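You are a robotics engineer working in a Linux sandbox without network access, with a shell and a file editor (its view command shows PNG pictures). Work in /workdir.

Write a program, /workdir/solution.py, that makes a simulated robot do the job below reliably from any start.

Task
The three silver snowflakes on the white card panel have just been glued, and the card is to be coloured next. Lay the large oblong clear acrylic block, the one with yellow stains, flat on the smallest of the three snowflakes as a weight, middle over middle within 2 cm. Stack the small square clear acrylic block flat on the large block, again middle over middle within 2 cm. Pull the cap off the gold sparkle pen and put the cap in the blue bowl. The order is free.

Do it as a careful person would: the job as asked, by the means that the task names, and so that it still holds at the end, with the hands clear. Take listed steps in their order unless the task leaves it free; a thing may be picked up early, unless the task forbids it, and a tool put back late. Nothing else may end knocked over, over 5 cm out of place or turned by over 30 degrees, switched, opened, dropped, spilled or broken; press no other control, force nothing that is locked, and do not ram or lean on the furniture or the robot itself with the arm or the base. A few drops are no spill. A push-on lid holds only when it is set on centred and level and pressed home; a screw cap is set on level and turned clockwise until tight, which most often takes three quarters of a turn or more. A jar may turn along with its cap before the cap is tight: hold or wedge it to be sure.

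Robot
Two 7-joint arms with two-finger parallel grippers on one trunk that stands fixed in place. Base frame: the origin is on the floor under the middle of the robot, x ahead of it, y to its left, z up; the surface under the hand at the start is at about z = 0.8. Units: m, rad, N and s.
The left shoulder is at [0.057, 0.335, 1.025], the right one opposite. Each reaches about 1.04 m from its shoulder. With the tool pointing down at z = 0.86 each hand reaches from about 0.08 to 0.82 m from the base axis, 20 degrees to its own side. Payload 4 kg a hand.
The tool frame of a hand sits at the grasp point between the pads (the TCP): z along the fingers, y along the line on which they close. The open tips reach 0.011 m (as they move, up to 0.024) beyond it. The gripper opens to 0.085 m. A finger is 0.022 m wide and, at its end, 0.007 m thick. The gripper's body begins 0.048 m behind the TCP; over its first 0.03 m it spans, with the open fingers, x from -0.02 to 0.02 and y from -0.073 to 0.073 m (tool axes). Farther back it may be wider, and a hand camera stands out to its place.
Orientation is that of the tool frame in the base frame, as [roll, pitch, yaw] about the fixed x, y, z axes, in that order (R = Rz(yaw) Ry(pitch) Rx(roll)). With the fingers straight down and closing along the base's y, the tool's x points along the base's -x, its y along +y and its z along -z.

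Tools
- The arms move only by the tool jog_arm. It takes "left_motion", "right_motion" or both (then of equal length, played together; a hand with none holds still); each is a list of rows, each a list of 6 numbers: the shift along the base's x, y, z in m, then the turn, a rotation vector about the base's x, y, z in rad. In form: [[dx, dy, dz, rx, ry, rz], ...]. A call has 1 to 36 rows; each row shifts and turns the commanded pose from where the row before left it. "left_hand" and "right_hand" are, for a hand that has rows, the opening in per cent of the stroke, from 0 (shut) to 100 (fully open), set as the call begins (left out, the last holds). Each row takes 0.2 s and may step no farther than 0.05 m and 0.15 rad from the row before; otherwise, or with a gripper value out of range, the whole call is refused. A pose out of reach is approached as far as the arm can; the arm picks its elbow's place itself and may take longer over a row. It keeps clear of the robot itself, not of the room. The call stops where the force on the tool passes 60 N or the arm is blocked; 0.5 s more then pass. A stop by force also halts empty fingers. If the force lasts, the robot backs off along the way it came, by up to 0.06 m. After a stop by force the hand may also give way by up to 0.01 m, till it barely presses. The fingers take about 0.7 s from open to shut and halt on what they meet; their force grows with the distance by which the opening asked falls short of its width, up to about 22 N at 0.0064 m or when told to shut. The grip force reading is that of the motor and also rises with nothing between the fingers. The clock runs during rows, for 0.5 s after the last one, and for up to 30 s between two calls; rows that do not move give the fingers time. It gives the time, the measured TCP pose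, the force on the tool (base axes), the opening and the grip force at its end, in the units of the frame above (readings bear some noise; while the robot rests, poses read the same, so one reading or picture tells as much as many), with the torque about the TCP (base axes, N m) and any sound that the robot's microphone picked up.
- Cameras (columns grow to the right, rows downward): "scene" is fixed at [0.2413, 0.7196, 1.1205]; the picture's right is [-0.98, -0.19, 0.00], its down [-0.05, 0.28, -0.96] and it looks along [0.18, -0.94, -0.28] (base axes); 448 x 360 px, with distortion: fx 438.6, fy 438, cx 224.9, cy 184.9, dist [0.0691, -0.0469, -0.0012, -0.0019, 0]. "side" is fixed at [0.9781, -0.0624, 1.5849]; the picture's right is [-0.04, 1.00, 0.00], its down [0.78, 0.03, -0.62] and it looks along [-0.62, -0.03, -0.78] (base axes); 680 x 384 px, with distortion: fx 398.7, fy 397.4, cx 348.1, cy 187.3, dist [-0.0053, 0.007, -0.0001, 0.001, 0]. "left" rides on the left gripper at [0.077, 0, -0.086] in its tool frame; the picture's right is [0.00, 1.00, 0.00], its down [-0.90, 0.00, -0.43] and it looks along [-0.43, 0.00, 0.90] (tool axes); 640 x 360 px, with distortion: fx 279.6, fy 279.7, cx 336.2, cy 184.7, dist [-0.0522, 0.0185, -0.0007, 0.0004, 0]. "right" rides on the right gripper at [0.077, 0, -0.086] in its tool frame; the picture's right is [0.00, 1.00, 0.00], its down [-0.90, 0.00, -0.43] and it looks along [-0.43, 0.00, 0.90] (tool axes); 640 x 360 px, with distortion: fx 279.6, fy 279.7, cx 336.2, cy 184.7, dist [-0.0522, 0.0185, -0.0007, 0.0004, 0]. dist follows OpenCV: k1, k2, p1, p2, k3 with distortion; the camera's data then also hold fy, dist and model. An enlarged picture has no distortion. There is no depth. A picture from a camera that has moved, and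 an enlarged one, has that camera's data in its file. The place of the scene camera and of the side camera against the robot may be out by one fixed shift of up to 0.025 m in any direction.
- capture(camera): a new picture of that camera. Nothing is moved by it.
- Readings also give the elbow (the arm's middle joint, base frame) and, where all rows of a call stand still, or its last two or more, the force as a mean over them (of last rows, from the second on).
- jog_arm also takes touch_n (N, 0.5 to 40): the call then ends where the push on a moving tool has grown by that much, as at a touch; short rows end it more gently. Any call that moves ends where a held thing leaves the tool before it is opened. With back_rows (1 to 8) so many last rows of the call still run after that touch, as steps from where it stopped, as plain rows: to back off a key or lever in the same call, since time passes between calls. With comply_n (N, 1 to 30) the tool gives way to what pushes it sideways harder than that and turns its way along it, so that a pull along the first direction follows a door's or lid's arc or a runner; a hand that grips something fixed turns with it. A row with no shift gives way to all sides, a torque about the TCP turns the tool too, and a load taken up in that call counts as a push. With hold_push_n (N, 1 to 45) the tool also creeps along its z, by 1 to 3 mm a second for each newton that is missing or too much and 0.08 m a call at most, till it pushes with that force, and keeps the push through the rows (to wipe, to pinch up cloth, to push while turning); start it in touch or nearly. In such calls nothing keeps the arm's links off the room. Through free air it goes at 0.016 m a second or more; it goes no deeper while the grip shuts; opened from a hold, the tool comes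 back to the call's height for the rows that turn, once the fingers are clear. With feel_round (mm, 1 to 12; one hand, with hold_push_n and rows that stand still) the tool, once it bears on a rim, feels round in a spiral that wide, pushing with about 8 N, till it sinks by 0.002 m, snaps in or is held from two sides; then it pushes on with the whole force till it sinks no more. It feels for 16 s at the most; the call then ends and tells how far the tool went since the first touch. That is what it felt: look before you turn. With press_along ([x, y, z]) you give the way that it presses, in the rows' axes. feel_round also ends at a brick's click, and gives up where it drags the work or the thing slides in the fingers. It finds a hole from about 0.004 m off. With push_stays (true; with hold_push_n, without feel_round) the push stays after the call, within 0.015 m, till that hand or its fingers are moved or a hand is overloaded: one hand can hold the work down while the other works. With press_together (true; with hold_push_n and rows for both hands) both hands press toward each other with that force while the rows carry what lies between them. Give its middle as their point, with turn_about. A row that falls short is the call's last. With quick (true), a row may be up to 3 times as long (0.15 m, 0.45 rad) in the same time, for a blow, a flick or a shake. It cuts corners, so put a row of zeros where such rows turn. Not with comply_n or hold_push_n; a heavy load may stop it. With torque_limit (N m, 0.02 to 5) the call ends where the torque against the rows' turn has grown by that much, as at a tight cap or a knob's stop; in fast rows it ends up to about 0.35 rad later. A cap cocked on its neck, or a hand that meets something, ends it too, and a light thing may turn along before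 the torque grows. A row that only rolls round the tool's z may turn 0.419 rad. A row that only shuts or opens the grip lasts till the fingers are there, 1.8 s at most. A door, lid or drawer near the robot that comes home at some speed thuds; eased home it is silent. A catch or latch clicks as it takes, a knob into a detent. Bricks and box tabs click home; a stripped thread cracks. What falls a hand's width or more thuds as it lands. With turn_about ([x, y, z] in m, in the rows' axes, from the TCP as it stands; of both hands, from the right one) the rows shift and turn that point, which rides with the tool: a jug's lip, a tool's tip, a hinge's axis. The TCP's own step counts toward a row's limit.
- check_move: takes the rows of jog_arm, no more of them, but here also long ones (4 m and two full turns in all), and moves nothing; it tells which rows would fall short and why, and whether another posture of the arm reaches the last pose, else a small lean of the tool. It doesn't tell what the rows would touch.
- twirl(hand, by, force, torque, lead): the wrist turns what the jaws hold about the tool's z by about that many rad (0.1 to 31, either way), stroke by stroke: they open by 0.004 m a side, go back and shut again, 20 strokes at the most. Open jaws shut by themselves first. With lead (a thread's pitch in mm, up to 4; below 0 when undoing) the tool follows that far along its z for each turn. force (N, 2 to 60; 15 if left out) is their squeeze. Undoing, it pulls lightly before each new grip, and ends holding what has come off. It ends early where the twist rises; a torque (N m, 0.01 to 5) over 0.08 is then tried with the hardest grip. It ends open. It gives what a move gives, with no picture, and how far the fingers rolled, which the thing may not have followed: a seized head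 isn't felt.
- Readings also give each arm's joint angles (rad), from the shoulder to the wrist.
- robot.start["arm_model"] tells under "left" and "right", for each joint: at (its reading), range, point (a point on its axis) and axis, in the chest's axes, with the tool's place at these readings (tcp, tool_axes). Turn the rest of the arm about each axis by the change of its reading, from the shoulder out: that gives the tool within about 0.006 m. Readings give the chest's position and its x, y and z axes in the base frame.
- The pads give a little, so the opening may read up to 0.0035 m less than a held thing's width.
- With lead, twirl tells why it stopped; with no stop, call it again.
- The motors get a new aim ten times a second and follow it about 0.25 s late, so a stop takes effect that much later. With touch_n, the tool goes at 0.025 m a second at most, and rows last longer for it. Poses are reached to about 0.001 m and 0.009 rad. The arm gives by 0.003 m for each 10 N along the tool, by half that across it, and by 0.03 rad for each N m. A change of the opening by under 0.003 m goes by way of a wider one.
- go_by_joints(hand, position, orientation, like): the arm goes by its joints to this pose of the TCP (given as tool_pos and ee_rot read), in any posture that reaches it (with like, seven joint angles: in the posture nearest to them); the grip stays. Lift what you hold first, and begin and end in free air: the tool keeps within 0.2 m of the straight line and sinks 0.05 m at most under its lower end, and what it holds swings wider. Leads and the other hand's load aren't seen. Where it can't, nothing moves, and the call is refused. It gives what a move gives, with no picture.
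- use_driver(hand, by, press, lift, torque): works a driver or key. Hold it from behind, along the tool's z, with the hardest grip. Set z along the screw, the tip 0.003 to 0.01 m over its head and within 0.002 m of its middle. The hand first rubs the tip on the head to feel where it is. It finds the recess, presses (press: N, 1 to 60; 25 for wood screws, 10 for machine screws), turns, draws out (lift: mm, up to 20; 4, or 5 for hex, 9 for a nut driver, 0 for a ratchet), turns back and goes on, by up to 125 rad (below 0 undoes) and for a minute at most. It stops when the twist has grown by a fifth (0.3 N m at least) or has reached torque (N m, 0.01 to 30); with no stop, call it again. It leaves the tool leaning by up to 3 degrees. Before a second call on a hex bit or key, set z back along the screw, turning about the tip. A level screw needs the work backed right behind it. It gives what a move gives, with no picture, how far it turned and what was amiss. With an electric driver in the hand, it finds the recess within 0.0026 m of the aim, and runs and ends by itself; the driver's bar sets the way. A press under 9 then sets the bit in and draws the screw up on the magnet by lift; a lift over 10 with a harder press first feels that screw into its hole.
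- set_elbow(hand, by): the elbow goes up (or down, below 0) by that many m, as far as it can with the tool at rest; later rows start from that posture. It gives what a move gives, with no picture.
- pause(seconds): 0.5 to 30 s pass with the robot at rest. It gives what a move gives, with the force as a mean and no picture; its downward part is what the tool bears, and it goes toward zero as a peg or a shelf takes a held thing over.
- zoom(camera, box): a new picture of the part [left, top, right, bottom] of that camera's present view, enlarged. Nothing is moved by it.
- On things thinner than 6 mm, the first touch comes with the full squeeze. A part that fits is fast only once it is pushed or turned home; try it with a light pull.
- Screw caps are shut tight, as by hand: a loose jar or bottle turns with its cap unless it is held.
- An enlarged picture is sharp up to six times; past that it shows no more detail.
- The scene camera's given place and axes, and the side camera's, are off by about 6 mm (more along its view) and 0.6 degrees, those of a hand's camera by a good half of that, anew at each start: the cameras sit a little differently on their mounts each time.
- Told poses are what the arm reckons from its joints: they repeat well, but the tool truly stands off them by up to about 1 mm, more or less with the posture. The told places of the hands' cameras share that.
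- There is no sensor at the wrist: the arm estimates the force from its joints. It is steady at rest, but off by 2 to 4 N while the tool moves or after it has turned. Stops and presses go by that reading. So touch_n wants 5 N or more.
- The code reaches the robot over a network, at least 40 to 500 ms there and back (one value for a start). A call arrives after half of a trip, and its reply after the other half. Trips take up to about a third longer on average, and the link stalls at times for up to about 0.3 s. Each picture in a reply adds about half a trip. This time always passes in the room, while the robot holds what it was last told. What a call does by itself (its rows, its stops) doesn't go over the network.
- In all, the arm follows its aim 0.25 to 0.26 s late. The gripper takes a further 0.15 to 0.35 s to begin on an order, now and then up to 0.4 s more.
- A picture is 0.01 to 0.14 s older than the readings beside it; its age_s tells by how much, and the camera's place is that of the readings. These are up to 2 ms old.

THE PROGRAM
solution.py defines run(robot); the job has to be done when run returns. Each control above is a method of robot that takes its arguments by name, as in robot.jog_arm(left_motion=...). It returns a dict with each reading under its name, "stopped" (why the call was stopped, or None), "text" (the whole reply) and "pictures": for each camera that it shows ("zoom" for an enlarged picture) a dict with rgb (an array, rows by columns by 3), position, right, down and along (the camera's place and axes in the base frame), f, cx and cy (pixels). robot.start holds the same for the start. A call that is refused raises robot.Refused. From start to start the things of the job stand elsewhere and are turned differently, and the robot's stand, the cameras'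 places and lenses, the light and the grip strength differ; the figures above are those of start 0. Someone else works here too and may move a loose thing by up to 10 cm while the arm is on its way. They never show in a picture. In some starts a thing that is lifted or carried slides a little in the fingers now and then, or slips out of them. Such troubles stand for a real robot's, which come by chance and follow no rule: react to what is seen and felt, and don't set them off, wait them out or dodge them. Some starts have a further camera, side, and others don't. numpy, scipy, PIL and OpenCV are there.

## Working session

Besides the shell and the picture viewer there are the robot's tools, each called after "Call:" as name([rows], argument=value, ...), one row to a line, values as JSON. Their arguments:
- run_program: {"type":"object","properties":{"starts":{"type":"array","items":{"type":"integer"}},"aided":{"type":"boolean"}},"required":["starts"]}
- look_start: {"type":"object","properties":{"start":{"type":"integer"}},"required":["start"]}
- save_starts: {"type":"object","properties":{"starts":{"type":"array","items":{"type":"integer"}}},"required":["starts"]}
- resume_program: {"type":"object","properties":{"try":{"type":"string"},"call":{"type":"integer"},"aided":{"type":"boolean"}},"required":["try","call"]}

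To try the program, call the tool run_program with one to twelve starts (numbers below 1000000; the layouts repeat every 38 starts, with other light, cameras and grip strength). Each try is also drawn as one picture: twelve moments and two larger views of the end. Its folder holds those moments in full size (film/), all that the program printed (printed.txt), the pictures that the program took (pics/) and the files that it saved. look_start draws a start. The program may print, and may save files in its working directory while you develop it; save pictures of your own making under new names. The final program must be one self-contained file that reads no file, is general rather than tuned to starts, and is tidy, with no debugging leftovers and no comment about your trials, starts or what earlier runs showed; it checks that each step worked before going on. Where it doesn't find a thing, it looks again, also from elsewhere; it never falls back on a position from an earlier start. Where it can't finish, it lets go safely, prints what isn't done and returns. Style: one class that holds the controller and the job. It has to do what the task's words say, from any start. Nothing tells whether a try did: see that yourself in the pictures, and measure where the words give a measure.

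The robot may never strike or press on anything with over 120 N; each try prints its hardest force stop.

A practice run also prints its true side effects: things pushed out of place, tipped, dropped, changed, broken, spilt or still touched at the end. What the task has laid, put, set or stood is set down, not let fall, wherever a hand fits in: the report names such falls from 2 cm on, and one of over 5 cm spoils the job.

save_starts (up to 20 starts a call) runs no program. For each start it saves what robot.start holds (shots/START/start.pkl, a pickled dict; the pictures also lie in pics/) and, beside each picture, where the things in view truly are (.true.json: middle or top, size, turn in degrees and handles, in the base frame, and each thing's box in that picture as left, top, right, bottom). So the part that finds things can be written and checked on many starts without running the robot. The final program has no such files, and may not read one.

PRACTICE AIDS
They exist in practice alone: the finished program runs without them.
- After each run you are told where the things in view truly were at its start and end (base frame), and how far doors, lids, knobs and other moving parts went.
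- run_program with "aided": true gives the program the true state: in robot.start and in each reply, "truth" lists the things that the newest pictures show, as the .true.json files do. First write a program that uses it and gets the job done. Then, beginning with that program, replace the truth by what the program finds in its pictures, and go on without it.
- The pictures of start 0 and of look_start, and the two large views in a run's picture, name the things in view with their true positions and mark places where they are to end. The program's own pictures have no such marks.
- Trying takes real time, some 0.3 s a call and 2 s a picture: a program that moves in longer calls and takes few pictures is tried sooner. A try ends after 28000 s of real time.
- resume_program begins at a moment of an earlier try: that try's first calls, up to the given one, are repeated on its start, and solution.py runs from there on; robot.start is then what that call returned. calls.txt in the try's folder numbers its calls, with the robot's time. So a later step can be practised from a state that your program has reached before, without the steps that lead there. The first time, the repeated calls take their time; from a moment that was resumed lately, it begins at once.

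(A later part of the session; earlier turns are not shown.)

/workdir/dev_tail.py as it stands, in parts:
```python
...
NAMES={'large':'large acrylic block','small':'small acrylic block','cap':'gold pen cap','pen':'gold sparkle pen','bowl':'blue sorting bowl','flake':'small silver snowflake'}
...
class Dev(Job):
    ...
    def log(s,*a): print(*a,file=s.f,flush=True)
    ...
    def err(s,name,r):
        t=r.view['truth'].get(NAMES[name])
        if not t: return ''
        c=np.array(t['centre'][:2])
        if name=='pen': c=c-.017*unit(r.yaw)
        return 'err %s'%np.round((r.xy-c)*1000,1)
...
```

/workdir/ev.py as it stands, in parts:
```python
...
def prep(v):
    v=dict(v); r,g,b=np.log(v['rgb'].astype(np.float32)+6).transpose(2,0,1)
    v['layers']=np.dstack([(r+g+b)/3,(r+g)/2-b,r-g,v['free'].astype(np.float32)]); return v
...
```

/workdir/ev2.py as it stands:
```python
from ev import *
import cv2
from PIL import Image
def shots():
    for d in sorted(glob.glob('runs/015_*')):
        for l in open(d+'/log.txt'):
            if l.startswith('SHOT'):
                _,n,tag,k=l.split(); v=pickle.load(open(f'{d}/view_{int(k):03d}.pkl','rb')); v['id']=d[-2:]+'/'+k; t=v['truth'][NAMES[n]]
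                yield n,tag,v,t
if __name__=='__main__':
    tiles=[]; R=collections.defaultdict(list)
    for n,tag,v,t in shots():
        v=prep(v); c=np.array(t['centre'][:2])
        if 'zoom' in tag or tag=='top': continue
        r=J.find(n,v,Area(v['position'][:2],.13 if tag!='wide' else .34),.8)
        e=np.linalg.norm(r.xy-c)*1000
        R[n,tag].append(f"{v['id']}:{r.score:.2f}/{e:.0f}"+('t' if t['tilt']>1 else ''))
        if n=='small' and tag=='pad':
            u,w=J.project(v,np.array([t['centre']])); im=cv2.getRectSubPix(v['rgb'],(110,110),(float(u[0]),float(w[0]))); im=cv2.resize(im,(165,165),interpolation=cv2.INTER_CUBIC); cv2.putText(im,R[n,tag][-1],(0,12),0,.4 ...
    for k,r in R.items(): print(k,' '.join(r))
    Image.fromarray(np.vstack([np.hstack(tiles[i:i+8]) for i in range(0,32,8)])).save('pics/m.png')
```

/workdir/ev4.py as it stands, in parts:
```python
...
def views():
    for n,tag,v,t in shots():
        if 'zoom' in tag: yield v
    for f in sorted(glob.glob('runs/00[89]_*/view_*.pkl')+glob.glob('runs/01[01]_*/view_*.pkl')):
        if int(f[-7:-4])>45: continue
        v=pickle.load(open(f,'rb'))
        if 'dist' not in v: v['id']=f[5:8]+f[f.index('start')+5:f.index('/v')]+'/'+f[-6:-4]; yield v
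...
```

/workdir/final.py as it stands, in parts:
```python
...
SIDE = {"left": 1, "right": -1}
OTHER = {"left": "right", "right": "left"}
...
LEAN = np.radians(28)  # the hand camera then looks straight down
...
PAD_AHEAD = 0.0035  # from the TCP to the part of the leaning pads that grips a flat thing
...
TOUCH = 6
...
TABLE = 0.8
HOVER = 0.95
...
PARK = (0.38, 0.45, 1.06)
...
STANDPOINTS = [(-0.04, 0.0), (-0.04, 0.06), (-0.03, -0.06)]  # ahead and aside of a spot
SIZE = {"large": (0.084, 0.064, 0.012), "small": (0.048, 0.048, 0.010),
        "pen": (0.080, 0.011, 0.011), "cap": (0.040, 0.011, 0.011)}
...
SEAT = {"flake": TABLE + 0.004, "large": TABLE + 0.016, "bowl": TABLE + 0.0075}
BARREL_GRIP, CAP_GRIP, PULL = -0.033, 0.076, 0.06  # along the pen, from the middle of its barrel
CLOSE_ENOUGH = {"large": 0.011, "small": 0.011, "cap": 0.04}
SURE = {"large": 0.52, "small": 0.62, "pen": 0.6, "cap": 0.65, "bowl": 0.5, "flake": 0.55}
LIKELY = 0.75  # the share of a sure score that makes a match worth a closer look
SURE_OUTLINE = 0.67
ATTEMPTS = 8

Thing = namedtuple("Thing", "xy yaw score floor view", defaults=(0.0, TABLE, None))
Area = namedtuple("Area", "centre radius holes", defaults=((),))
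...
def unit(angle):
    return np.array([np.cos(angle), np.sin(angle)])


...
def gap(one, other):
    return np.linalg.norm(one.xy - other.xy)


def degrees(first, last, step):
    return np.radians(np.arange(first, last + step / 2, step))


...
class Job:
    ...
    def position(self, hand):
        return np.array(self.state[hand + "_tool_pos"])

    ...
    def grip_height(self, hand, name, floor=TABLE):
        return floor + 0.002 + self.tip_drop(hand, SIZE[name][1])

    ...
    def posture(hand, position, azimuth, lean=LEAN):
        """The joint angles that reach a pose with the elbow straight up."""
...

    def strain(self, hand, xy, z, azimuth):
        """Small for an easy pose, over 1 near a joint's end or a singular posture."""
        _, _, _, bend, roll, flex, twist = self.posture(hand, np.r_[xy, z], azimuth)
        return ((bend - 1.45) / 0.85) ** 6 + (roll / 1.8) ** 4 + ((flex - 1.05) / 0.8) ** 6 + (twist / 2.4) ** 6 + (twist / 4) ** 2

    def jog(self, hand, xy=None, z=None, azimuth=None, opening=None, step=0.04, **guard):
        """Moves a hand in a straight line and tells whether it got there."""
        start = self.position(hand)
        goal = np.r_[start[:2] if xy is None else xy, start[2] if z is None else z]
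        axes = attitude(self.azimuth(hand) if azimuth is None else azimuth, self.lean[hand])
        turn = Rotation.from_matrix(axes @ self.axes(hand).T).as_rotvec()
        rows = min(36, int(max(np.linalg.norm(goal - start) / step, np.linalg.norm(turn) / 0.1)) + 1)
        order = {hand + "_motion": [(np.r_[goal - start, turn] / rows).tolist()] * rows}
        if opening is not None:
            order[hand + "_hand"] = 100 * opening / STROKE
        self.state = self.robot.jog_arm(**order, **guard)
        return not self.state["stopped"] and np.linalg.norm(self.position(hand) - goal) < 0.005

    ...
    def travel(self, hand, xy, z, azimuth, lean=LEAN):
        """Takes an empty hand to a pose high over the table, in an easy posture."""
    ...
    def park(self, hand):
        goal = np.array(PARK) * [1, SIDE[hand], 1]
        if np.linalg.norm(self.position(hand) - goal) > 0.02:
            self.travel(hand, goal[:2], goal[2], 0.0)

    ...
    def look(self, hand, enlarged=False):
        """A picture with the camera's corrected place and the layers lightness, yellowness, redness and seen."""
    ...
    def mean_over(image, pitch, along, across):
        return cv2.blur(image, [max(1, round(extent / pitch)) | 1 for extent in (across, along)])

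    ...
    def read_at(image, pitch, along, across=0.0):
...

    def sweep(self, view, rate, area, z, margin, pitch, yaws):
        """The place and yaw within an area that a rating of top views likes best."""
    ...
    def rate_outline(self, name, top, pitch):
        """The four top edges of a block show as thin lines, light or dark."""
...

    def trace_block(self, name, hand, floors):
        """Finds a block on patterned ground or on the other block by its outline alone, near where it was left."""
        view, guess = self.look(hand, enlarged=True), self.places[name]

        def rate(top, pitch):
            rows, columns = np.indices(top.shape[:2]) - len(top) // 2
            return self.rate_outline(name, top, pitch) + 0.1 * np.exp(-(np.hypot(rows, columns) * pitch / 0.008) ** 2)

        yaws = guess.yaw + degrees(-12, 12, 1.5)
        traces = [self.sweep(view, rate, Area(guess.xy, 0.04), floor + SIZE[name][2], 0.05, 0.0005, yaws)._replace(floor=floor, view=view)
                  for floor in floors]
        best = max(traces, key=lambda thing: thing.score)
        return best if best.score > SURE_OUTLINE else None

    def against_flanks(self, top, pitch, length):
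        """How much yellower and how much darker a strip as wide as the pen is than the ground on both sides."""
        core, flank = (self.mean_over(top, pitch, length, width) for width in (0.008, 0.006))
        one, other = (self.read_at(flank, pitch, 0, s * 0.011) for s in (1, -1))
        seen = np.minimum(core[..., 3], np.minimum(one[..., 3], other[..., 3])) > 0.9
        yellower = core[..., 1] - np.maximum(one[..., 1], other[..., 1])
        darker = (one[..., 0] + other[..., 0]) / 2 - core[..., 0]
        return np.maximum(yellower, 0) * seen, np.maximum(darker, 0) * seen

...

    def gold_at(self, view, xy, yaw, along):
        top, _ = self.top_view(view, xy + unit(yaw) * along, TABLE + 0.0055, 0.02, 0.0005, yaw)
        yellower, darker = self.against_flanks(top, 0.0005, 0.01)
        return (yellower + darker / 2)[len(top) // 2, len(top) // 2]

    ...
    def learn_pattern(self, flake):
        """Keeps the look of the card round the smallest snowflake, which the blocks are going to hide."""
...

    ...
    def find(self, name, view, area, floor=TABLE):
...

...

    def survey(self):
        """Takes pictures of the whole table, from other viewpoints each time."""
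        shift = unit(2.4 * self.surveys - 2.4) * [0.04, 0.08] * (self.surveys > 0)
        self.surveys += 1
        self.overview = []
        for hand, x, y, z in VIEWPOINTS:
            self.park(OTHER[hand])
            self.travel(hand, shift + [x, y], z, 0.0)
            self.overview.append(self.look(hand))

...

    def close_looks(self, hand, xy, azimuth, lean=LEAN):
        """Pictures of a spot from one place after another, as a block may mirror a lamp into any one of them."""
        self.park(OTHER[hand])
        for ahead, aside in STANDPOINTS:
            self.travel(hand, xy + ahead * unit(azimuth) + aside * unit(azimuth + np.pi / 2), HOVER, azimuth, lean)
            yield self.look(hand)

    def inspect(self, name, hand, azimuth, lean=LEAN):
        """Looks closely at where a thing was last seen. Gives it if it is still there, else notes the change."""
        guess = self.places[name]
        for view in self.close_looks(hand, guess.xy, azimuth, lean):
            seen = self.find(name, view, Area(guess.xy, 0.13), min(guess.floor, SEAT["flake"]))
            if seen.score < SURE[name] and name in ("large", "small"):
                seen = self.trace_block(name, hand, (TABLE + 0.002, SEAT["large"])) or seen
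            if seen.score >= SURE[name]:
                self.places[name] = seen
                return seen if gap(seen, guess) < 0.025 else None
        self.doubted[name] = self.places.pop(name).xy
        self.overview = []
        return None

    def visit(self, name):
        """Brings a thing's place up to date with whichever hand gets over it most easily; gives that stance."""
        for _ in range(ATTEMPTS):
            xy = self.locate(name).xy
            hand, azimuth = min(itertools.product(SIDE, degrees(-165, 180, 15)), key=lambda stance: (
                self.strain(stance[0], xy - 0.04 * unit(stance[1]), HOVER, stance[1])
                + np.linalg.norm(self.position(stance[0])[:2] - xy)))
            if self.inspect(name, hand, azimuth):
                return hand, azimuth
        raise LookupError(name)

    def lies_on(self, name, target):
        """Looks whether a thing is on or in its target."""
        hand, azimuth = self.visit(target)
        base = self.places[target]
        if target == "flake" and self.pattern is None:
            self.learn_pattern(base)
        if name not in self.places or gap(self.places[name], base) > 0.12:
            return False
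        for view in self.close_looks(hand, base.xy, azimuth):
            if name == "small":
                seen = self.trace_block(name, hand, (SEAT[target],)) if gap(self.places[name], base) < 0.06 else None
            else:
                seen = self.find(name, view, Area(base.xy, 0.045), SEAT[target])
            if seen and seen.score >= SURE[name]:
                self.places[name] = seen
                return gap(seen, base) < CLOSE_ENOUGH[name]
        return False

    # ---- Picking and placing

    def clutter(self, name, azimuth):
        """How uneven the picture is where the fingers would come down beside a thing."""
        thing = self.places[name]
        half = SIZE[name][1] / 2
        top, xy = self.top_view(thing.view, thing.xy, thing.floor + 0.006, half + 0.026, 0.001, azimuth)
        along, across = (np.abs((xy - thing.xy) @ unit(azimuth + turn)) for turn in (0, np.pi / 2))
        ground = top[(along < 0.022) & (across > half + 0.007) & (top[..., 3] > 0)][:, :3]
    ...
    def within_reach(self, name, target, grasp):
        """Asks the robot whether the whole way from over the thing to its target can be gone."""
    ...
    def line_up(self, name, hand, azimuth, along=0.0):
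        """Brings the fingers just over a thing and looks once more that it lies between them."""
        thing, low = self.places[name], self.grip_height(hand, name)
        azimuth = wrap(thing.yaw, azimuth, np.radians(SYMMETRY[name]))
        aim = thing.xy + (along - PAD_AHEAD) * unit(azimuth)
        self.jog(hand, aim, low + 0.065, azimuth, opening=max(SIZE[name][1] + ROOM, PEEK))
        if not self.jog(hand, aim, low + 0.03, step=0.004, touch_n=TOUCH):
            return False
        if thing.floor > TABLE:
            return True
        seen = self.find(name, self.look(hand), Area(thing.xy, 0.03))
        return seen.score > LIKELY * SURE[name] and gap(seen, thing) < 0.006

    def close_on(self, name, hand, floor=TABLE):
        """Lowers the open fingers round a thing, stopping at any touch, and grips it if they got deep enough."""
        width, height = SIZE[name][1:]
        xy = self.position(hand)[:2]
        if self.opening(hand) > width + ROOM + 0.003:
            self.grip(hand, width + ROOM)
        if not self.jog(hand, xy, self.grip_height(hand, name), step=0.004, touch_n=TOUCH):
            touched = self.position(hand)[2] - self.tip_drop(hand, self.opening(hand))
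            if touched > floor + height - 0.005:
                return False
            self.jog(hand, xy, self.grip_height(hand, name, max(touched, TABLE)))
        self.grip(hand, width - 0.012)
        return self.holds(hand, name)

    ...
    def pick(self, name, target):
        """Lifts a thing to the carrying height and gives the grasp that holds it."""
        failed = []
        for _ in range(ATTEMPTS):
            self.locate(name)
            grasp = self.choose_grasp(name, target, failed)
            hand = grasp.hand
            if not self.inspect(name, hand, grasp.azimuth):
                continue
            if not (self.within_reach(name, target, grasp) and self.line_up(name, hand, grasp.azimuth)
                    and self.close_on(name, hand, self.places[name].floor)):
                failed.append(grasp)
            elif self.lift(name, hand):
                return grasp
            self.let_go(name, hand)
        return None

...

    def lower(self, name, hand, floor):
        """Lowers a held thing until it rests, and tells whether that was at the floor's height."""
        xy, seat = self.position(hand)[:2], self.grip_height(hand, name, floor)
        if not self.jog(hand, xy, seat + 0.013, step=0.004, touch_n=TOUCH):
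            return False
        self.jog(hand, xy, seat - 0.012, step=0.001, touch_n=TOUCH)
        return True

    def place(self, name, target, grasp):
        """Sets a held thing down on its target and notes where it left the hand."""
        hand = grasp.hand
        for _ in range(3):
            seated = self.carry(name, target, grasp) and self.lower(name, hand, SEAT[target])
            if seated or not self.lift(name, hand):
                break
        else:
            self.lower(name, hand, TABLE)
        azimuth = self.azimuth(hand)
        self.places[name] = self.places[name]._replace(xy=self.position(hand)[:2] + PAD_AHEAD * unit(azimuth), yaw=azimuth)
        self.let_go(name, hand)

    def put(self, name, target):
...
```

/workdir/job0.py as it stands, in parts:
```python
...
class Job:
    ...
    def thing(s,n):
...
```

```bash
cd /workdir && cp final.py final_v2.py && python3 - <<'EOF'
s=open('final.py').read()
def rep(a,b):
    global s
    assert s.count(a)==1,(a,s.count(a))
    s=s.replace(a,b)
def between(a,b,new):
    global s
    i=s.index(a); j=s.index(b,i); s=s[:i]+new+s[j:]
rep('SURE_OUTLINE = 0.67\n','')
rep('{"large": 0.011, "small": 0.011, "cap": 0.04}','{"large": 0.013, "small": 0.013, "cap": 0.04}')
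between('    def strain(','    def jog(','''    def strain(self, hand, xy, z, azimuth):
        """Small for an easy pose, over 1 near a joint's end, a singular posture or the other arm's parking place."""
        _, _, _, bend, roll, flex, twist = self.posture(hand, np.r_[xy, z], azimuth)
        limits = [(bend - 1.45) / 0.85, (flex - 1.05) / 0.8, twist / 2.4, min(SIDE[hand] * xy[1], 0) / PARK[1]]
        return np.sum(np.power(limits, 6)) + (roll / 1.8) ** 4 + (twist / 4) ** 2

''')
between('    def trace_block(','    def against_flanks(','''    def rate_smudge(self, top, pitch):
        """The small block bears a dark smudge along half of one edge."""
        best = 0
        for turned in (False, True):
            strip = self.mean_over(cv2.transpose(top) if turned else top, pitch, 0.002, 0.007)[..., 0]
            darker = np.minimum(self.read_at(strip, pitch, 0.0045), self.read_at(strip, pitch, -0.0045)) - strip
            mark = np.tanh(np.maximum(darker, 0) / 0.15)
            bar = np.cbrt(mark * self.read_at(mark, pitch, 0, 0.007) * self.read_at(mark, pitch, 0, -0.007))
            for along, across in itertools.product((0.0205, -0.0205), (0.01, -0.01)):
                smudge = self.read_at(bar, pitch, along, across)
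                best = np.maximum(best, smudge.T if turned else smudge)
        return best

    def trace_small(self, view):
        """Over the large block the small one dims nothing; an enlarged picture shows its outline and smudge."""
        def rate(top, pitch):
            return self.rate_outline("small", top, pitch) ** 0.7 * self.rate_smudge(top, pitch) ** 0.3

        z, yaws = SEAT["large"] + SIZE["small"][2], degrees(2, 90, 2)
        anywhere = self.sweep(view, rate, Area(self.places["large"].xy, 0.06), z, 0.035, 0.0005, yaws)
        unmoved = self.sweep(view, rate, Area(self.places["small"].xy, 0.008), z, 0.035, 0.0005, yaws)
        best = max(anywhere, unmoved._replace(score=unmoved.score + 0.08), key=lambda thing: thing.score)
        return best._replace(floor=SEAT["large"], view=view)

''')
between('    def close_looks(','    def visit(','''    def inspect(self, name, hand, azimuth, lean=LEAN):
        """Looks closely at where a thing was last seen. Gives it if it is still there, else notes the change.

        A block may mirror a lamp, so a look that shows nothing is repeated from other standpoints.
        """
        guess = self.places[name]
        self.park(OTHER[hand])
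        for ahead, aside in STANDPOINTS:
            self.travel(hand, guess.xy + ahead * unit(azimuth) + aside * unit(azimuth + np.pi / 2), HOVER, azimuth, lean)
            seen = self.find(name, self.look(hand), Area(guess.xy, 0.13), min(guess.floor, SEAT["flake"]))
            if name == "small" and seen.score < SURE[name] and self.near(name, "large", 0.1):
                seen = self.trace_small(self.look(hand, enlarged=True))
            if seen.score >= SURE[name]:
                self.places[name] = seen
                return seen if gap(seen, guess) < 0.025 else None
        self.doubted[name] = self.places.pop(name).xy
        self.overview = []
        return None

''')
rep('''    def survey(self):
''','''    def near(self, name, other, distance):
        return name in self.places and other in self.places and gap(self.places[name], self.places[other]) < distance

    def survey(self):
''')
between('    def lies_on(','    # ---- Picking and placing','''    def lies_on(self, name, target):
        """Looks whether a thing is on or in its target."""
        hand, azimuth = self.visit(target)
        if target == "flake" and self.pattern is None:
            self.learn_pattern(self.places[target])
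        if self.near(name, target, 0.06):
            self.inspect(name, hand, azimuth)
        return self.near(name, target, CLOSE_ENOUGH[name])

''')
between('    def lower(','    def place(','''    def lower(self, name, hand, floor):
        """Eases a held thing down to a floor without pressing on it; tells whether nothing was in the way."""
        xy, seat = self.position(hand)[:2], self.grip_height(hand, name, floor) + 0.001
        if not self.jog(hand, xy, seat + 0.012, step=0.004, touch_n=TOUCH):
            return False
        self.jog(hand, xy, seat, step=0.0006, touch_n=TOUCH - 1)
        return True

''')
rep('''        if thing.floor > TABLE:
            return True
        seen = self.find(name, self.look(hand), Area(thing.xy, 0.03))
''','''        if thing.floor == SEAT["large"]:
            return True
        seen = self.find(name, self.look(hand), Area(thing.xy, 0.03), thing.floor)
''')
rep('''    def close_on(self, name, hand, floor=TABLE):
        """Lowers the open fingers round a thing, stopping at any touch, and grips it if they got deep enough."""
        width, height = SIZE[name][1:]
''','''    def close_on(self, name, hand):
        """Lowers the open fingers round a thing, stopping at any touch, and grips it if they got deep enough."""
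        width, height = SIZE[name][1:]
        floor = SEAT["large"] if name == "small" and self.near(name, "large", 0.06) else SEAT["flake"]
''')
rep('''            if not (self.within_reach(name, target, grasp) and self.line_up(name, hand, grasp.azimuth)
                    and self.close_on(name, hand, self.places[name].floor)):
''','''            if not (self.within_reach(name, target, grasp) and self.line_up(name, hand, grasp.azimuth)
                    and self.close_on(name, hand)):
''')
open('final.py','w').write(s)
d=open('dev_tail.py').read()
a=d.index('    def trace_block('); b=d.index('    def gold_at(')
d=d[:a]+'''    def trace_small(s,view):
        t=time.time(); r=super().trace_small(view)
        s.log(f"TRACE small v{s.k-1}",f'score {r.score:.2f} {r.xy} {s.err("small",r)} {time.time()-t:.1f}s'); return r
'''+d[b:]
open('dev_tail.py','w').write(d)
EOF
sed -n '/def line_up/,/def carry/p' final.py
```

```text
    def line_up(self, name, hand, azimuth, along=0.0):
        """Brings the fingers just over a thing and looks once more that it lies between them."""
        thing, low = self.places[name], self.grip_height(hand, name)
        azimuth = wrap(thing.yaw, azimuth, np.radians(SYMMETRY[name]))
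        aim = thing.xy + (along - PAD_AHEAD) * unit(azimuth)
        self.jog(hand, aim, low + 0.065, azimuth, opening=max(SIZE[name][1] + ROOM, PEEK))
        if not self.jog(hand, aim, low + 0.03, step=0.004, touch_n=TOUCH):
            return False
        if thing.floor == SEAT["large"]:
            return True
        seen = self.find(name, self.look(hand), Area(thing.xy, 0.03), thing.floor)
        return seen.score > LIKELY * SURE[name] and gap(seen, thing) < 0.006

    def close_on(self, name, hand):
        """Lowers the open fingers round a thing, stopping at any touch, and grips it if they got deep enough."""
        width, height = SIZE[name][1:]
        floor = SEAT["large"] if name == "small" and self.near(name, "large", 0.06) else SEAT["flake"]
        xy = self.position(hand)[:2]
        if self.opening(hand) > width + ROOM + 0.003:
            self.grip(hand, width + ROOM)
        if not self.jog(hand, xy, self.grip_height(hand, name), step=0.004, touch_n=TOUCH):
            touched = self.position(hand)[2] - self.tip_drop(hand, self.opening(hand))
            if touched > floor + height - 0.005:
                return False
            self.jog(hand, xy, self.grip_height(hand, name, max(touched, TABLE)))
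        self.grip(hand, width - 0.012)
        return self.holds(hand, name)

    def lift(self, name, hand):
        self.jog(hand, z=self.grip_height(hand, name) + CARRY, step=0.012)
        return self.holds(hand, name)

    def let_go(self, name, hand):
        self.grip(hand, SIZE[name][1] + ROOM)
        self.rise(hand)

    def pick(self, name, target):
        """Lifts a thing to the carrying height and gives the grasp that holds it."""
        failed = []
        for _ in range(ATTEMPTS):
            self.locate(name)
            grasp = self.choose_grasp(name, target, failed)
            hand = grasp.hand
            if not self.inspect(name, hand, grasp.azimuth):
                continue
            if not (self.within_reach(name, target, grasp) and self.line_up(name, hand, grasp.azimuth)
                    and self.close_on(name, hand)):
                failed.append(grasp)
            elif self.lift(name, hand):
                return grasp
            self.let_go(name, hand)
        return None

    def carry(self, name, target, grasp):
```

```bash
cd /workdir && python3 - <<'EOF'
s=open('final.py').read()
def rep(a,b):
    global s
    assert s.count(a)==1,(a,s.count(a))
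    s=s.replace(a,b)
rep('''self.near(name, "large", 0.06) else SEAT["flake"]''','''self.near(name, "large", 0.06) else TABLE''')
rep('touched > floor + height - 0.005','touched > floor + height - 0.003')
rep('''        self.places[name] = self.places[name]._replace(xy=self.position(hand)[:2] + PAD_AHEAD * unit(azimuth), yaw=azimuth)
''','''        self.places[name] = self.places[name]._replace(
            xy=self.position(hand)[:2] + PAD_AHEAD * unit(azimuth), yaw=azimuth, floor=SEAT[target] if seated else TABLE)
''')
open('final.py','w').write(s)
EOF
cat final.py dev_tail.py > solution.py; cat > ev6.py <<'EOF'
from ev4 import *
from final import Thing
out=[]
for i,v in enumerate(views()):
    t=v['truth'].get(NAMES['small']); L=np.array(v['truth'][NAMES['large']]['centre'][:2])
    if not t or np.linalg.norm(L-t['centre'][:2])>.07 or (v['id'][0]=='0' and i%2): continue
    v=prep(v); c=np.array(t['centre'][:2]); J.places={'large':Thing(L,0),'small':Thing(c+[.002,-.002],0)}
    r=J.trace_small(v); out.append(f"{v['id']}:{r.score:.2f}/{np.linalg.norm(r.xy-c)*1000:.0f}"+('t' if t['tilt']>3 else ''))
print(' '.join(out))
EOF
time python3 ev6.py
```

```text
43/44:0.84/1 43/48:0.81/1 51/31:0.81/2 51/44:0.78/2t 51/48:0.83/1t 60/40:0.86/1 60/44:0.88/1 60/48:0.86/2 66/40:0.93/1 66/44:0.89/2 66/48:0.90/1 0081/15:0.83/2 0082/15:0.88/1 0086/29:0.95/1 0087/40:0.89/1 0091/31:0.88/1 00912/33:0.86/3 00913/35:0.68/1 00914/34:0.75/2 00915/31:0.90/1 0097/38:0.86/1 01010/31:0.83/1 01011/34:0.88/2 01016/35:0.87/2 0104/17:0.79/1 0105/17:0.92/1 0108/20:0.85/1 0109/17:0.86/1 01117/32:0.83/2 01117/36:0.78/1 01117/40:0.81/2 01117/44:0.68/43 01118/34:0.84/2 01119/31:0.89/1 01120/31:0.70/2 01121/41:0.84/0 01122/31:0.79/2 01123/34:0.79/3
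real	1m40.804s
user	1m26.322s
sys	0m13.954s
```

Call:
run_program(starts=[17,24,25,26,27,28], aided=true)

```text
start 17: the program ran to its end; ended at 285 s after 116 calls; force stops 0; side effects: none; picture: runs/016_start17/film.png
truly, at the start (base frame, m): large acrylic block middle [0.486, -0.031, 0.806], turned -90.0 degrees; small silver snowflake middle [0.769, -0.067, 0.804], turned -67.0 degrees; small acrylic block middle [0.411, 0.023, 0.805], turned -82.0 degrees; gold sparkle pen middle [0.506, -0.166, 0.806], turned -90.0 degrees; blue sorting bowl middle [0.484, -0.597, 0.821], turned -121.0 degrees; teal sparkle pen middle [0.627, -0.465, 0.806], turned 92.0 degrees; silver sparkle pen middle [0.664, -0.468, 0.806], turned 95.0 degrees; gold pen cap middle [0.506, -0.11, 0.806], turned -90.0 degrees; fine-tip glue bottle middle [0.506, 0.25, 0.812], turned -90.0 degrees; glue nozzle middle [0.545, 0.25, 0.812], turned -90.0 degrees; teal pen cap middle [0.629, -0.52, 0.806], turned 92.0 degrees; wax picker middle [0.735, -0.447, 0.804], turned -3.0 degrees; silver pen cap middle [0.669, -0.524, 0.806], turned 95.0 degrees; medium silver snowflake middle [0.727, -0.098, 0.804], turned -88.0 degrees; large silver snowflake middle [0.784, -0.134, 0.804], turned -33.0 degrees; white card panel middle [0.768, -0.105, 0.804], turned -129.0 degrees
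truly, at the end (base frame, m): large acrylic block middle [0.77, -0.068, 0.81], turned -120.0 degrees; small silver snowflake middle [0.769, -0.067, 0.804], turned -67.0 degrees; small acrylic block middle [0.772, -0.067, 0.821], turned -82.0 degrees; gold sparkle pen middle [0.507, -0.165, 0.806], turned -90.0 degrees; blue sorting bowl middle [0.484, -0.597, 0.821], turned -121.0 degrees; gold pen cap middle [0.483, -0.599, 0.813], turned -136.0 degrees; fine-tip glue bottle middle [0.506, 0.25, 0.812], turned -90.0 degrees; art brush middle [0.615, 0.52, 0.805], turned -88.0 degrees; teal sparkle pen middle [0.627, -0.465, 0.806], turned 92.0 degrees; glue nozzle middle [0.545, 0.25, 0.812], turned -90.0 degrees; teal pen cap middle [0.629, -0.52, 0.806], turned 92.0 degrees; silver sparkle pen middle [0.664, -0.468, 0.806], turned 95.0 degrees; silver pen cap middle [0.669, -0.524, 0.806], turned 95.0 degrees; medium snowflake die middle [0.645, -0.625, 0.8], turned -90.0 degrees; white background card middle [0.67, 0.3, 0.8], turned -94.0 degrees; wax picker middle [0.735, -0.447, 0.804], turned -3.0 degrees
truly, parts that move: die press crank turns from 0 (shut) to 1440 (open) degrees: 0 at the start, 0 to 0 on the way, 0 at the end
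Done.
calls 116 views 32 surveys 1 t 285.1

start 24: the program ran to its end; ended at 300 s after 118 calls; force stops 0; side effects: none; picture: runs/016_start24/film.png
truly, at the start (base frame, m): large acrylic block middle [0.426, 0.023, 0.806], turned -90.0 degrees; small silver snowflake middle [0.769, -0.017, 0.804], turned -67.0 degrees; small acrylic block middle [0.573, -0.105, 0.805], turned 133.0 degrees; gold sparkle pen middle [0.506, -0.116, 0.806], turned -90.0 degrees; blue sorting bowl middle [0.441, -0.461, 0.821], turned -172.0 degrees; teal sparkle pen middle [0.627, -0.415, 0.806], turned 92.0 degrees; fine-tip glue bottle middle [0.506, 0.3, 0.812], turned -90.0 degrees; glue nozzle middle [0.545, 0.3, 0.812], turned -90.0 degrees; silver sparkle pen middle [0.664, -0.418, 0.806], turned 95.0 degrees; teal pen cap middle [0.629, -0.47, 0.806], turned 92.0 degrees; gold pen cap middle [0.506, -0.06, 0.806], turned -90.0 degrees; silver pen cap middle [0.669, -0.474, 0.806], turned 95.0 degrees; wax picker middle [0.735, -0.397, 0.804], turned -3.0 degrees; medium snowflake die middle [0.645, -0.575, 0.8], turned -90.0 degrees; white background card middle [0.67, 0.35, 0.8], turned -94.0 degrees; cream note card middle [0.755, 0.225, 0.8], turned -87.0 degrees
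truly, at the end (base frame, m): large acrylic block middle [0.768, -0.017, 0.81], turned -135.0 degrees; small silver snowflake middle [0.769, -0.017, 0.804], turned -67.0 degrees; small acrylic block middle [0.767, -0.017, 0.821], turned 146.0 degrees; gold sparkle pen middle [0.506, -0.116, 0.806], turned -90.0 degrees; blue sorting bowl middle [0.441, -0.461, 0.821], turned -172.0 degrees; gold pen cap middle [0.442, -0.461, 0.813], turned -145.0 degrees; fine-tip glue bottle middle [0.506, 0.3, 0.812], turned -90.0 degrees; glue nozzle middle [0.545, 0.3, 0.812], turned -90.0 degrees; teal pen cap middle [0.629, -0.47, 0.806], turned 92.0 degrees; teal sparkle pen middle [0.627, -0.415, 0.806], turned 92.0 degrees; art brush middle [0.615, 0.57, 0.805], turned -88.0 degrees; silver sparkle pen middle [0.664, -0.418, 0.806], turned 95.0 degrees; silver pen cap middle [0.669, -0.474, 0.806], turned 95.0 degrees; medium snowflake die middle [0.645, -0.575, 0.8], turned -90.0 degrees; white background card middle [0.67, 0.35, 0.8], turned -94.0 degrees; gold glitter card middle [0.645, -0.68, 0.8], turned -86.0 degrees
Done.
calls 118 views 32 surveys 1 t 299.4

start 25: the program ran to its end; ended at 290 s after 130 calls; force stops 0; side effects: none; picture: runs/016_start25/film.png
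truly, at the start (base frame, m): large acrylic block middle [0.469, -0.147, 0.806], turned -90.0 degrees; small silver snowflake middle [0.669, -0.017, 0.804], turned -67.0 degrees; small acrylic block middle [0.38, 0.152, 0.805], turned 59.0 degrees; gold sparkle pen middle [0.406, -0.116, 0.806], turned -90.0 degrees; blue sorting bowl middle [0.363, -0.514, 0.821], turned 178.0 degrees; glue nozzle middle [0.445, 0.3, 0.812], turned -90.0 degrees; gold pen cap middle [0.406, -0.06, 0.806], turned -90.0 degrees; teal sparkle pen middle [0.527, -0.415, 0.806], turned 92.0 degrees; fine-tip glue bottle middle [0.406, 0.3, 0.812], turned -90.0 degrees; silver sparkle pen middle [0.564, -0.418, 0.806], turned 95.0 degrees; medium silver snowflake middle [0.627, -0.048, 0.804], turned -88.0 degrees; wax picker middle [0.635, -0.397, 0.804], turned -3.0 degrees; large silver snowflake middle [0.684, -0.084, 0.804], turned -33.0 degrees; white card panel middle [0.668, -0.055, 0.804], turned -129.0 degrees; grid paper pad middle [0.674, -0.061, 0.802], turned -90.0 degrees; cream note card middle [0.655, 0.225, 0.8], turned -87.0 degrees
truly, at the end (base frame, m): large acrylic block middle [0.67, -0.018, 0.81], turned -90.0 degrees; small silver snowflake middle [0.669, -0.017, 0.804], turned -67.0 degrees; small acrylic block middle [0.671, -0.018, 0.821], turned 60.0 degrees; gold sparkle pen middle [0.407, -0.116, 0.806], turned -90.0 degrees; blue sorting bowl middle [0.363, -0.514, 0.821], turned 178.0 degrees; gold pen cap middle [0.364, -0.515, 0.813], turned -143.0 degrees; fine-tip glue bottle middle [0.406, 0.3, 0.812], turned -90.0 degrees; teal pen cap middle [0.529, -0.47, 0.806], turned 92.0 degrees; glue nozzle middle [0.445, 0.3, 0.812], turned -90.0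 degrees; teal sparkle pen middle [0.527, -0.415, 0.806], turned 92.0 degrees; art brush middle [0.515, 0.57, 0.805], turned -88.0 degrees; silver sparkle pen middle [0.564, -0.418, 0.806], turned 95.0 degrees; silver pen cap middle [0.569, -0.474, 0.806], turned 95.0 degrees; medium snowflake die middle [0.545, -0.575, 0.8], turned -90.0 degrees; white background card middle [0.57, 0.35, 0.8], turned -94.0 degrees; wax picker middle [0.635, -0.397, 0.804], turned -3.0 degrees
truly, parts that move: die press crank turns from 0 (shut) to 1440 (open) degrees: 0 at the start, 0 to 0 on the way, 0 at the end
Done.
calls 130 views 35 surveys 1 t 290.2

start 26: the program ran to its end; ended at 294 s after 119 calls; force stops 0; side effects: none; picture: runs/016_start26/film.png
truly, at the start (base frame, m): large acrylic block middle [0.442, -0.026, 0.806], turned -90.0 degrees; small silver snowflake middle [0.769, -0.017, 0.804], turned -67.0 degrees; small acrylic block middle [0.472, 0.147, 0.805], turned -50.0 degrees; gold sparkle pen middle [0.506, -0.116, 0.806], turned -90.0 degrees; blue sorting bowl middle [0.437, -0.279, 0.821], turned -102.0 degrees; fine-tip glue bottle middle [0.505, 0.3, 0.812], turned -90.0 degrees; glue nozzle middle [0.545, 0.3, 0.812], turned -90.0 degrees; gold pen cap middle [0.506, -0.06, 0.806], turned -90.0 degrees; white background card middle [0.67, 0.35, 0.8], turned -94.0 degrees; cream note card middle [0.755, 0.225, 0.8], turned -87.0 degrees; ink blending tool middle [0.775, 0.335, 0.832], turned -90.0 degrees; medium silver snowflake middle [0.727, -0.047, 0.804], turned -88.0 degrees; blue ink pad lid middle [0.855, 0.225, 0.812], turned -95.0 degrees; white card panel middle [0.768, -0.055, 0.804], turned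 -129.0 degrees; teal sparkle pen middle [0.627, -0.414, 0.806], turned 92.0 degrees; blue ink pad middle [0.855, 0.225, 0.807], turned -95.0 degrees
truly, at the end (base frame, m): large acrylic block middle [0.772, -0.015, 0.81], turned -45.0 degrees; small silver snowflake middle [0.769, -0.017, 0.804], turned -67.0 degrees; small acrylic block middle [0.77, -0.016, 0.821], turned -51.0 degrees; gold sparkle pen middle [0.507, -0.116, 0.806], turned -91.0 degrees; blue sorting bowl middle [0.437, -0.279, 0.821], turned -102.0 degrees; gold pen cap middle [0.437, -0.278, 0.813], turned -97.0 degrees; fine-tip glue bottle middle [0.505, 0.3, 0.812], turned -90.0 degrees; glue nozzle middle [0.545, 0.3, 0.812], turned -90.0 degrees; teal pen cap middle [0.629, -0.47, 0.806], turned 92.0 degrees; teal sparkle pen middle [0.627, -0.414, 0.806], turned 92.0 degrees; art brush middle [0.615, 0.57, 0.805], turned -88.0 degrees; silver sparkle pen middle [0.664, -0.418, 0.806], turned 95.0 degrees; silver pen cap middle [0.669, -0.474, 0.806], turned 95.0 degrees; medium snowflake die middle [0.645, -0.575, 0.8], turned -90.0 degrees; white background card middle [0.67, 0.35, 0.8], turned -94.0 degrees; red stopper pin middle [0.698, -0.295, 0.802], turned -165.0 degrees
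Done.
calls 119 views 32 surveys 1 t 293.6

start 27: the program ran to its end; ended at 441 s after 171 calls; force stops 0; side effects: none; picture: runs/016_start27/film.png
truly, at the start (base frame, m): large acrylic block middle [0.308, -0.089, 0.806], turned -90.0 degrees; small silver snowflake middle [0.669, 0.033, 0.804], turned -67.0 degrees; small acrylic block middle [0.422, 0.099, 0.805], turned 13.0 degrees; gold sparkle pen middle [0.406, -0.066, 0.806], turned -90.0 degrees; blue sorting bowl middle [0.414, -0.408, 0.821], turned 80.0 degrees; glue nozzle middle [0.445, 0.35, 0.812], turned -90.0 degrees; fine-tip glue bottle middle [0.405, 0.35, 0.812], turned -90.0 degrees; gold pen cap middle [0.406, -0.01, 0.806], turned -90.0 degrees; teal sparkle pen middle [0.527, -0.364, 0.806], turned 92.0 degrees; silver sparkle pen middle [0.564, -0.368, 0.806], turned 95.0 degrees; teal pen cap middle [0.529, -0.42, 0.806], turned 92.0 degrees; cream note card middle [0.655, 0.275, 0.8], turned -87.0 degrees; medium silver snowflake middle [0.627, 0.003, 0.804], turned -88.0 degrees; wax picker middle [0.635, -0.347, 0.804], turned -3.0 degrees; white background card middle [0.57, 0.4, 0.8], turned -94.0 degrees; silver pen cap middle [0.569, -0.424, 0.806], turned 95.0 degrees
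truly, at the end (base frame, m): large acrylic block middle [0.67, 0.033, 0.81], turned -90.0 degrees; small silver snowflake middle [0.668, 0.033, 0.804], turned -67.0 degrees; small acrylic block middle [0.67, 0.031, 0.821], turned 12.0 degrees; gold sparkle pen middle [0.406, -0.065, 0.806], turned -90.0 degrees; blue sorting bowl middle [0.414, -0.408, 0.821], turned 80.0 degrees; gold pen cap middle [0.414, -0.41, 0.813], turned -165.0 degrees; fine-tip glue bottle middle [0.405, 0.35, 0.812], turned -90.0 degrees; glue nozzle middle [0.445, 0.35, 0.812], turned -90.0 degrees; teal pen cap middle [0.529, -0.42, 0.806], turned 92.0 degrees; teal sparkle pen middle [0.527, -0.364, 0.806], turned 92.0 degrees; medium snowflake die middle [0.545, -0.525, 0.8], turned -90.0 degrees; silver pen cap middle [0.569, -0.424, 0.806], turned 95.0 degrees; white background card middle [0.57, 0.4, 0.8], turned -94.0 degrees; silver sparkle pen middle [0.564, -0.368, 0.806], turned 95.0 degrees; art brush middle [0.515, 0.62, 0.805], turned -88.0 degrees; gold glitter card middle [0.545, -0.63, 0.8], turned -86.0 degrees
truly, parts that move: die press crank turns from 0 (shut) to 1440 (open) degrees: 0 at the start, 0 to 0 on the way, 0 at the end
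Done.
calls 171 views 43 surveys 1 t 440.4

start 28: the program ran to its end; ended at 543 s after 232 calls; force stops 0; side effects: none; picture: runs/016_start28/film.png
truly, at the start (base frame, m): large acrylic block middle [0.408, 0.206, 0.806], turned -90.0 degrees; small silver snowflake middle [0.669, -0.017, 0.804], turned -67.0 degrees; small acrylic block middle [0.284, 0.115, 0.805], turned 35.0 degrees; gold sparkle pen middle [0.406, -0.116, 0.806], turned -90.0 degrees; blue sorting bowl middle [0.312, -0.479, 0.821], turned 122.0 degrees; glue nozzle middle [0.445, 0.3, 0.812], turned -90.0 degrees; fine-tip glue bottle middle [0.406, 0.3, 0.812], turned -90.0 degrees; white background card middle [0.57, 0.35, 0.8], turned -94.0 degrees; ink blending tool middle [0.675, 0.335, 0.832], turned -90.0 degrees; gold pen cap middle [0.406, -0.06, 0.806], turned -90.0 degrees; cream note card middle [0.655, 0.225, 0.8], turned -87.0 degrees; noel stamp middle [0.735, 0.32, 0.813], turned -100.0 degrees; medium silver snowflake middle [0.627, -0.048, 0.804], turned -88.0 degrees; art brush middle [0.515, 0.57, 0.805], turned -88.0 degrees; blue ink pad lid middle [0.755, 0.225, 0.812], turned -95.0 degrees; blue ink pad middle [0.755, 0.225, 0.807], turned -95.0 degrees
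truly, at the end (base frame, m): large acrylic block middle [0.671, -0.018, 0.81], turned -93.0 degrees; small silver snowflake middle [0.669, -0.017, 0.804], turned -67.0 degrees; small acrylic block middle [0.669, -0.018, 0.821], turned 5.0 degrees; gold sparkle pen middle [0.407, -0.116, 0.806], turned -90.0 degrees; blue sorting bowl middle [0.312, -0.479, 0.821], turned 122.0 degrees; gold pen cap middle [0.356, -0.316, 0.806], turned 159.0 degrees; fine-tip glue bottle middle [0.406, 0.3, 0.812], turned -90.0 degrees; teal pen cap middle [0.529, -0.47, 0.806], turned 92.0 degrees; glue nozzle middle [0.445, 0.3, 0.812], turned -90.0 degrees; teal sparkle pen middle [0.527, -0.415, 0.806], turned 92.0 degrees; art brush middle [0.515, 0.57, 0.805], turned -88.0 degrees; silver sparkle pen middle [0.564, -0.418, 0.806], turned 95.0 degrees; silver pen cap middle [0.569, -0.474, 0.806], turned 95.0 degrees; medium snowflake die middle [0.545, -0.575, 0.8], turned -90.0 degrees; white background card middle [0.57, 0.35, 0.8], turned -94.0 degrees; wax picker middle [0.635, -0.397, 0.804], turned -3.0 degrees
truly, parts that move: third advent drawer slides from 0 (shut) to 92 (open) mm: 0 at the start, 0 to 0 on the way, 0 at the end; die press crank turns from 0 (shut) to 1440 (open) degrees: 0 at the start, 0 to 0 on the way, 0 at the end; star punch button slides from 0 (shut) to 8 (open) mm: -0 at the start, -0 to -0 on the way, -0 at the end; second advent drawer slides from 0 (shut) to 92 (open) mm: 0 at the start, 0 to 0 on the way, 0 at the end; sixth advent drawer slides from 0 (shut) to 92 (open) mm: 0 at the start, 0 to 0 on the way, 0 at the end; tenth advent drawer slides from 0 (shut) to 92 (open) mm: 0 at the start, 0 to 0 on the way, 0 at the end; seventh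 advent drawer slides from 0 (shut) to 92 (open) mm: 0 at the start, 0 to 0 on the way, 0 at the end
Not done: cap in the blue bowl
calls 232 views 65 surveys 4 t 542.6
```

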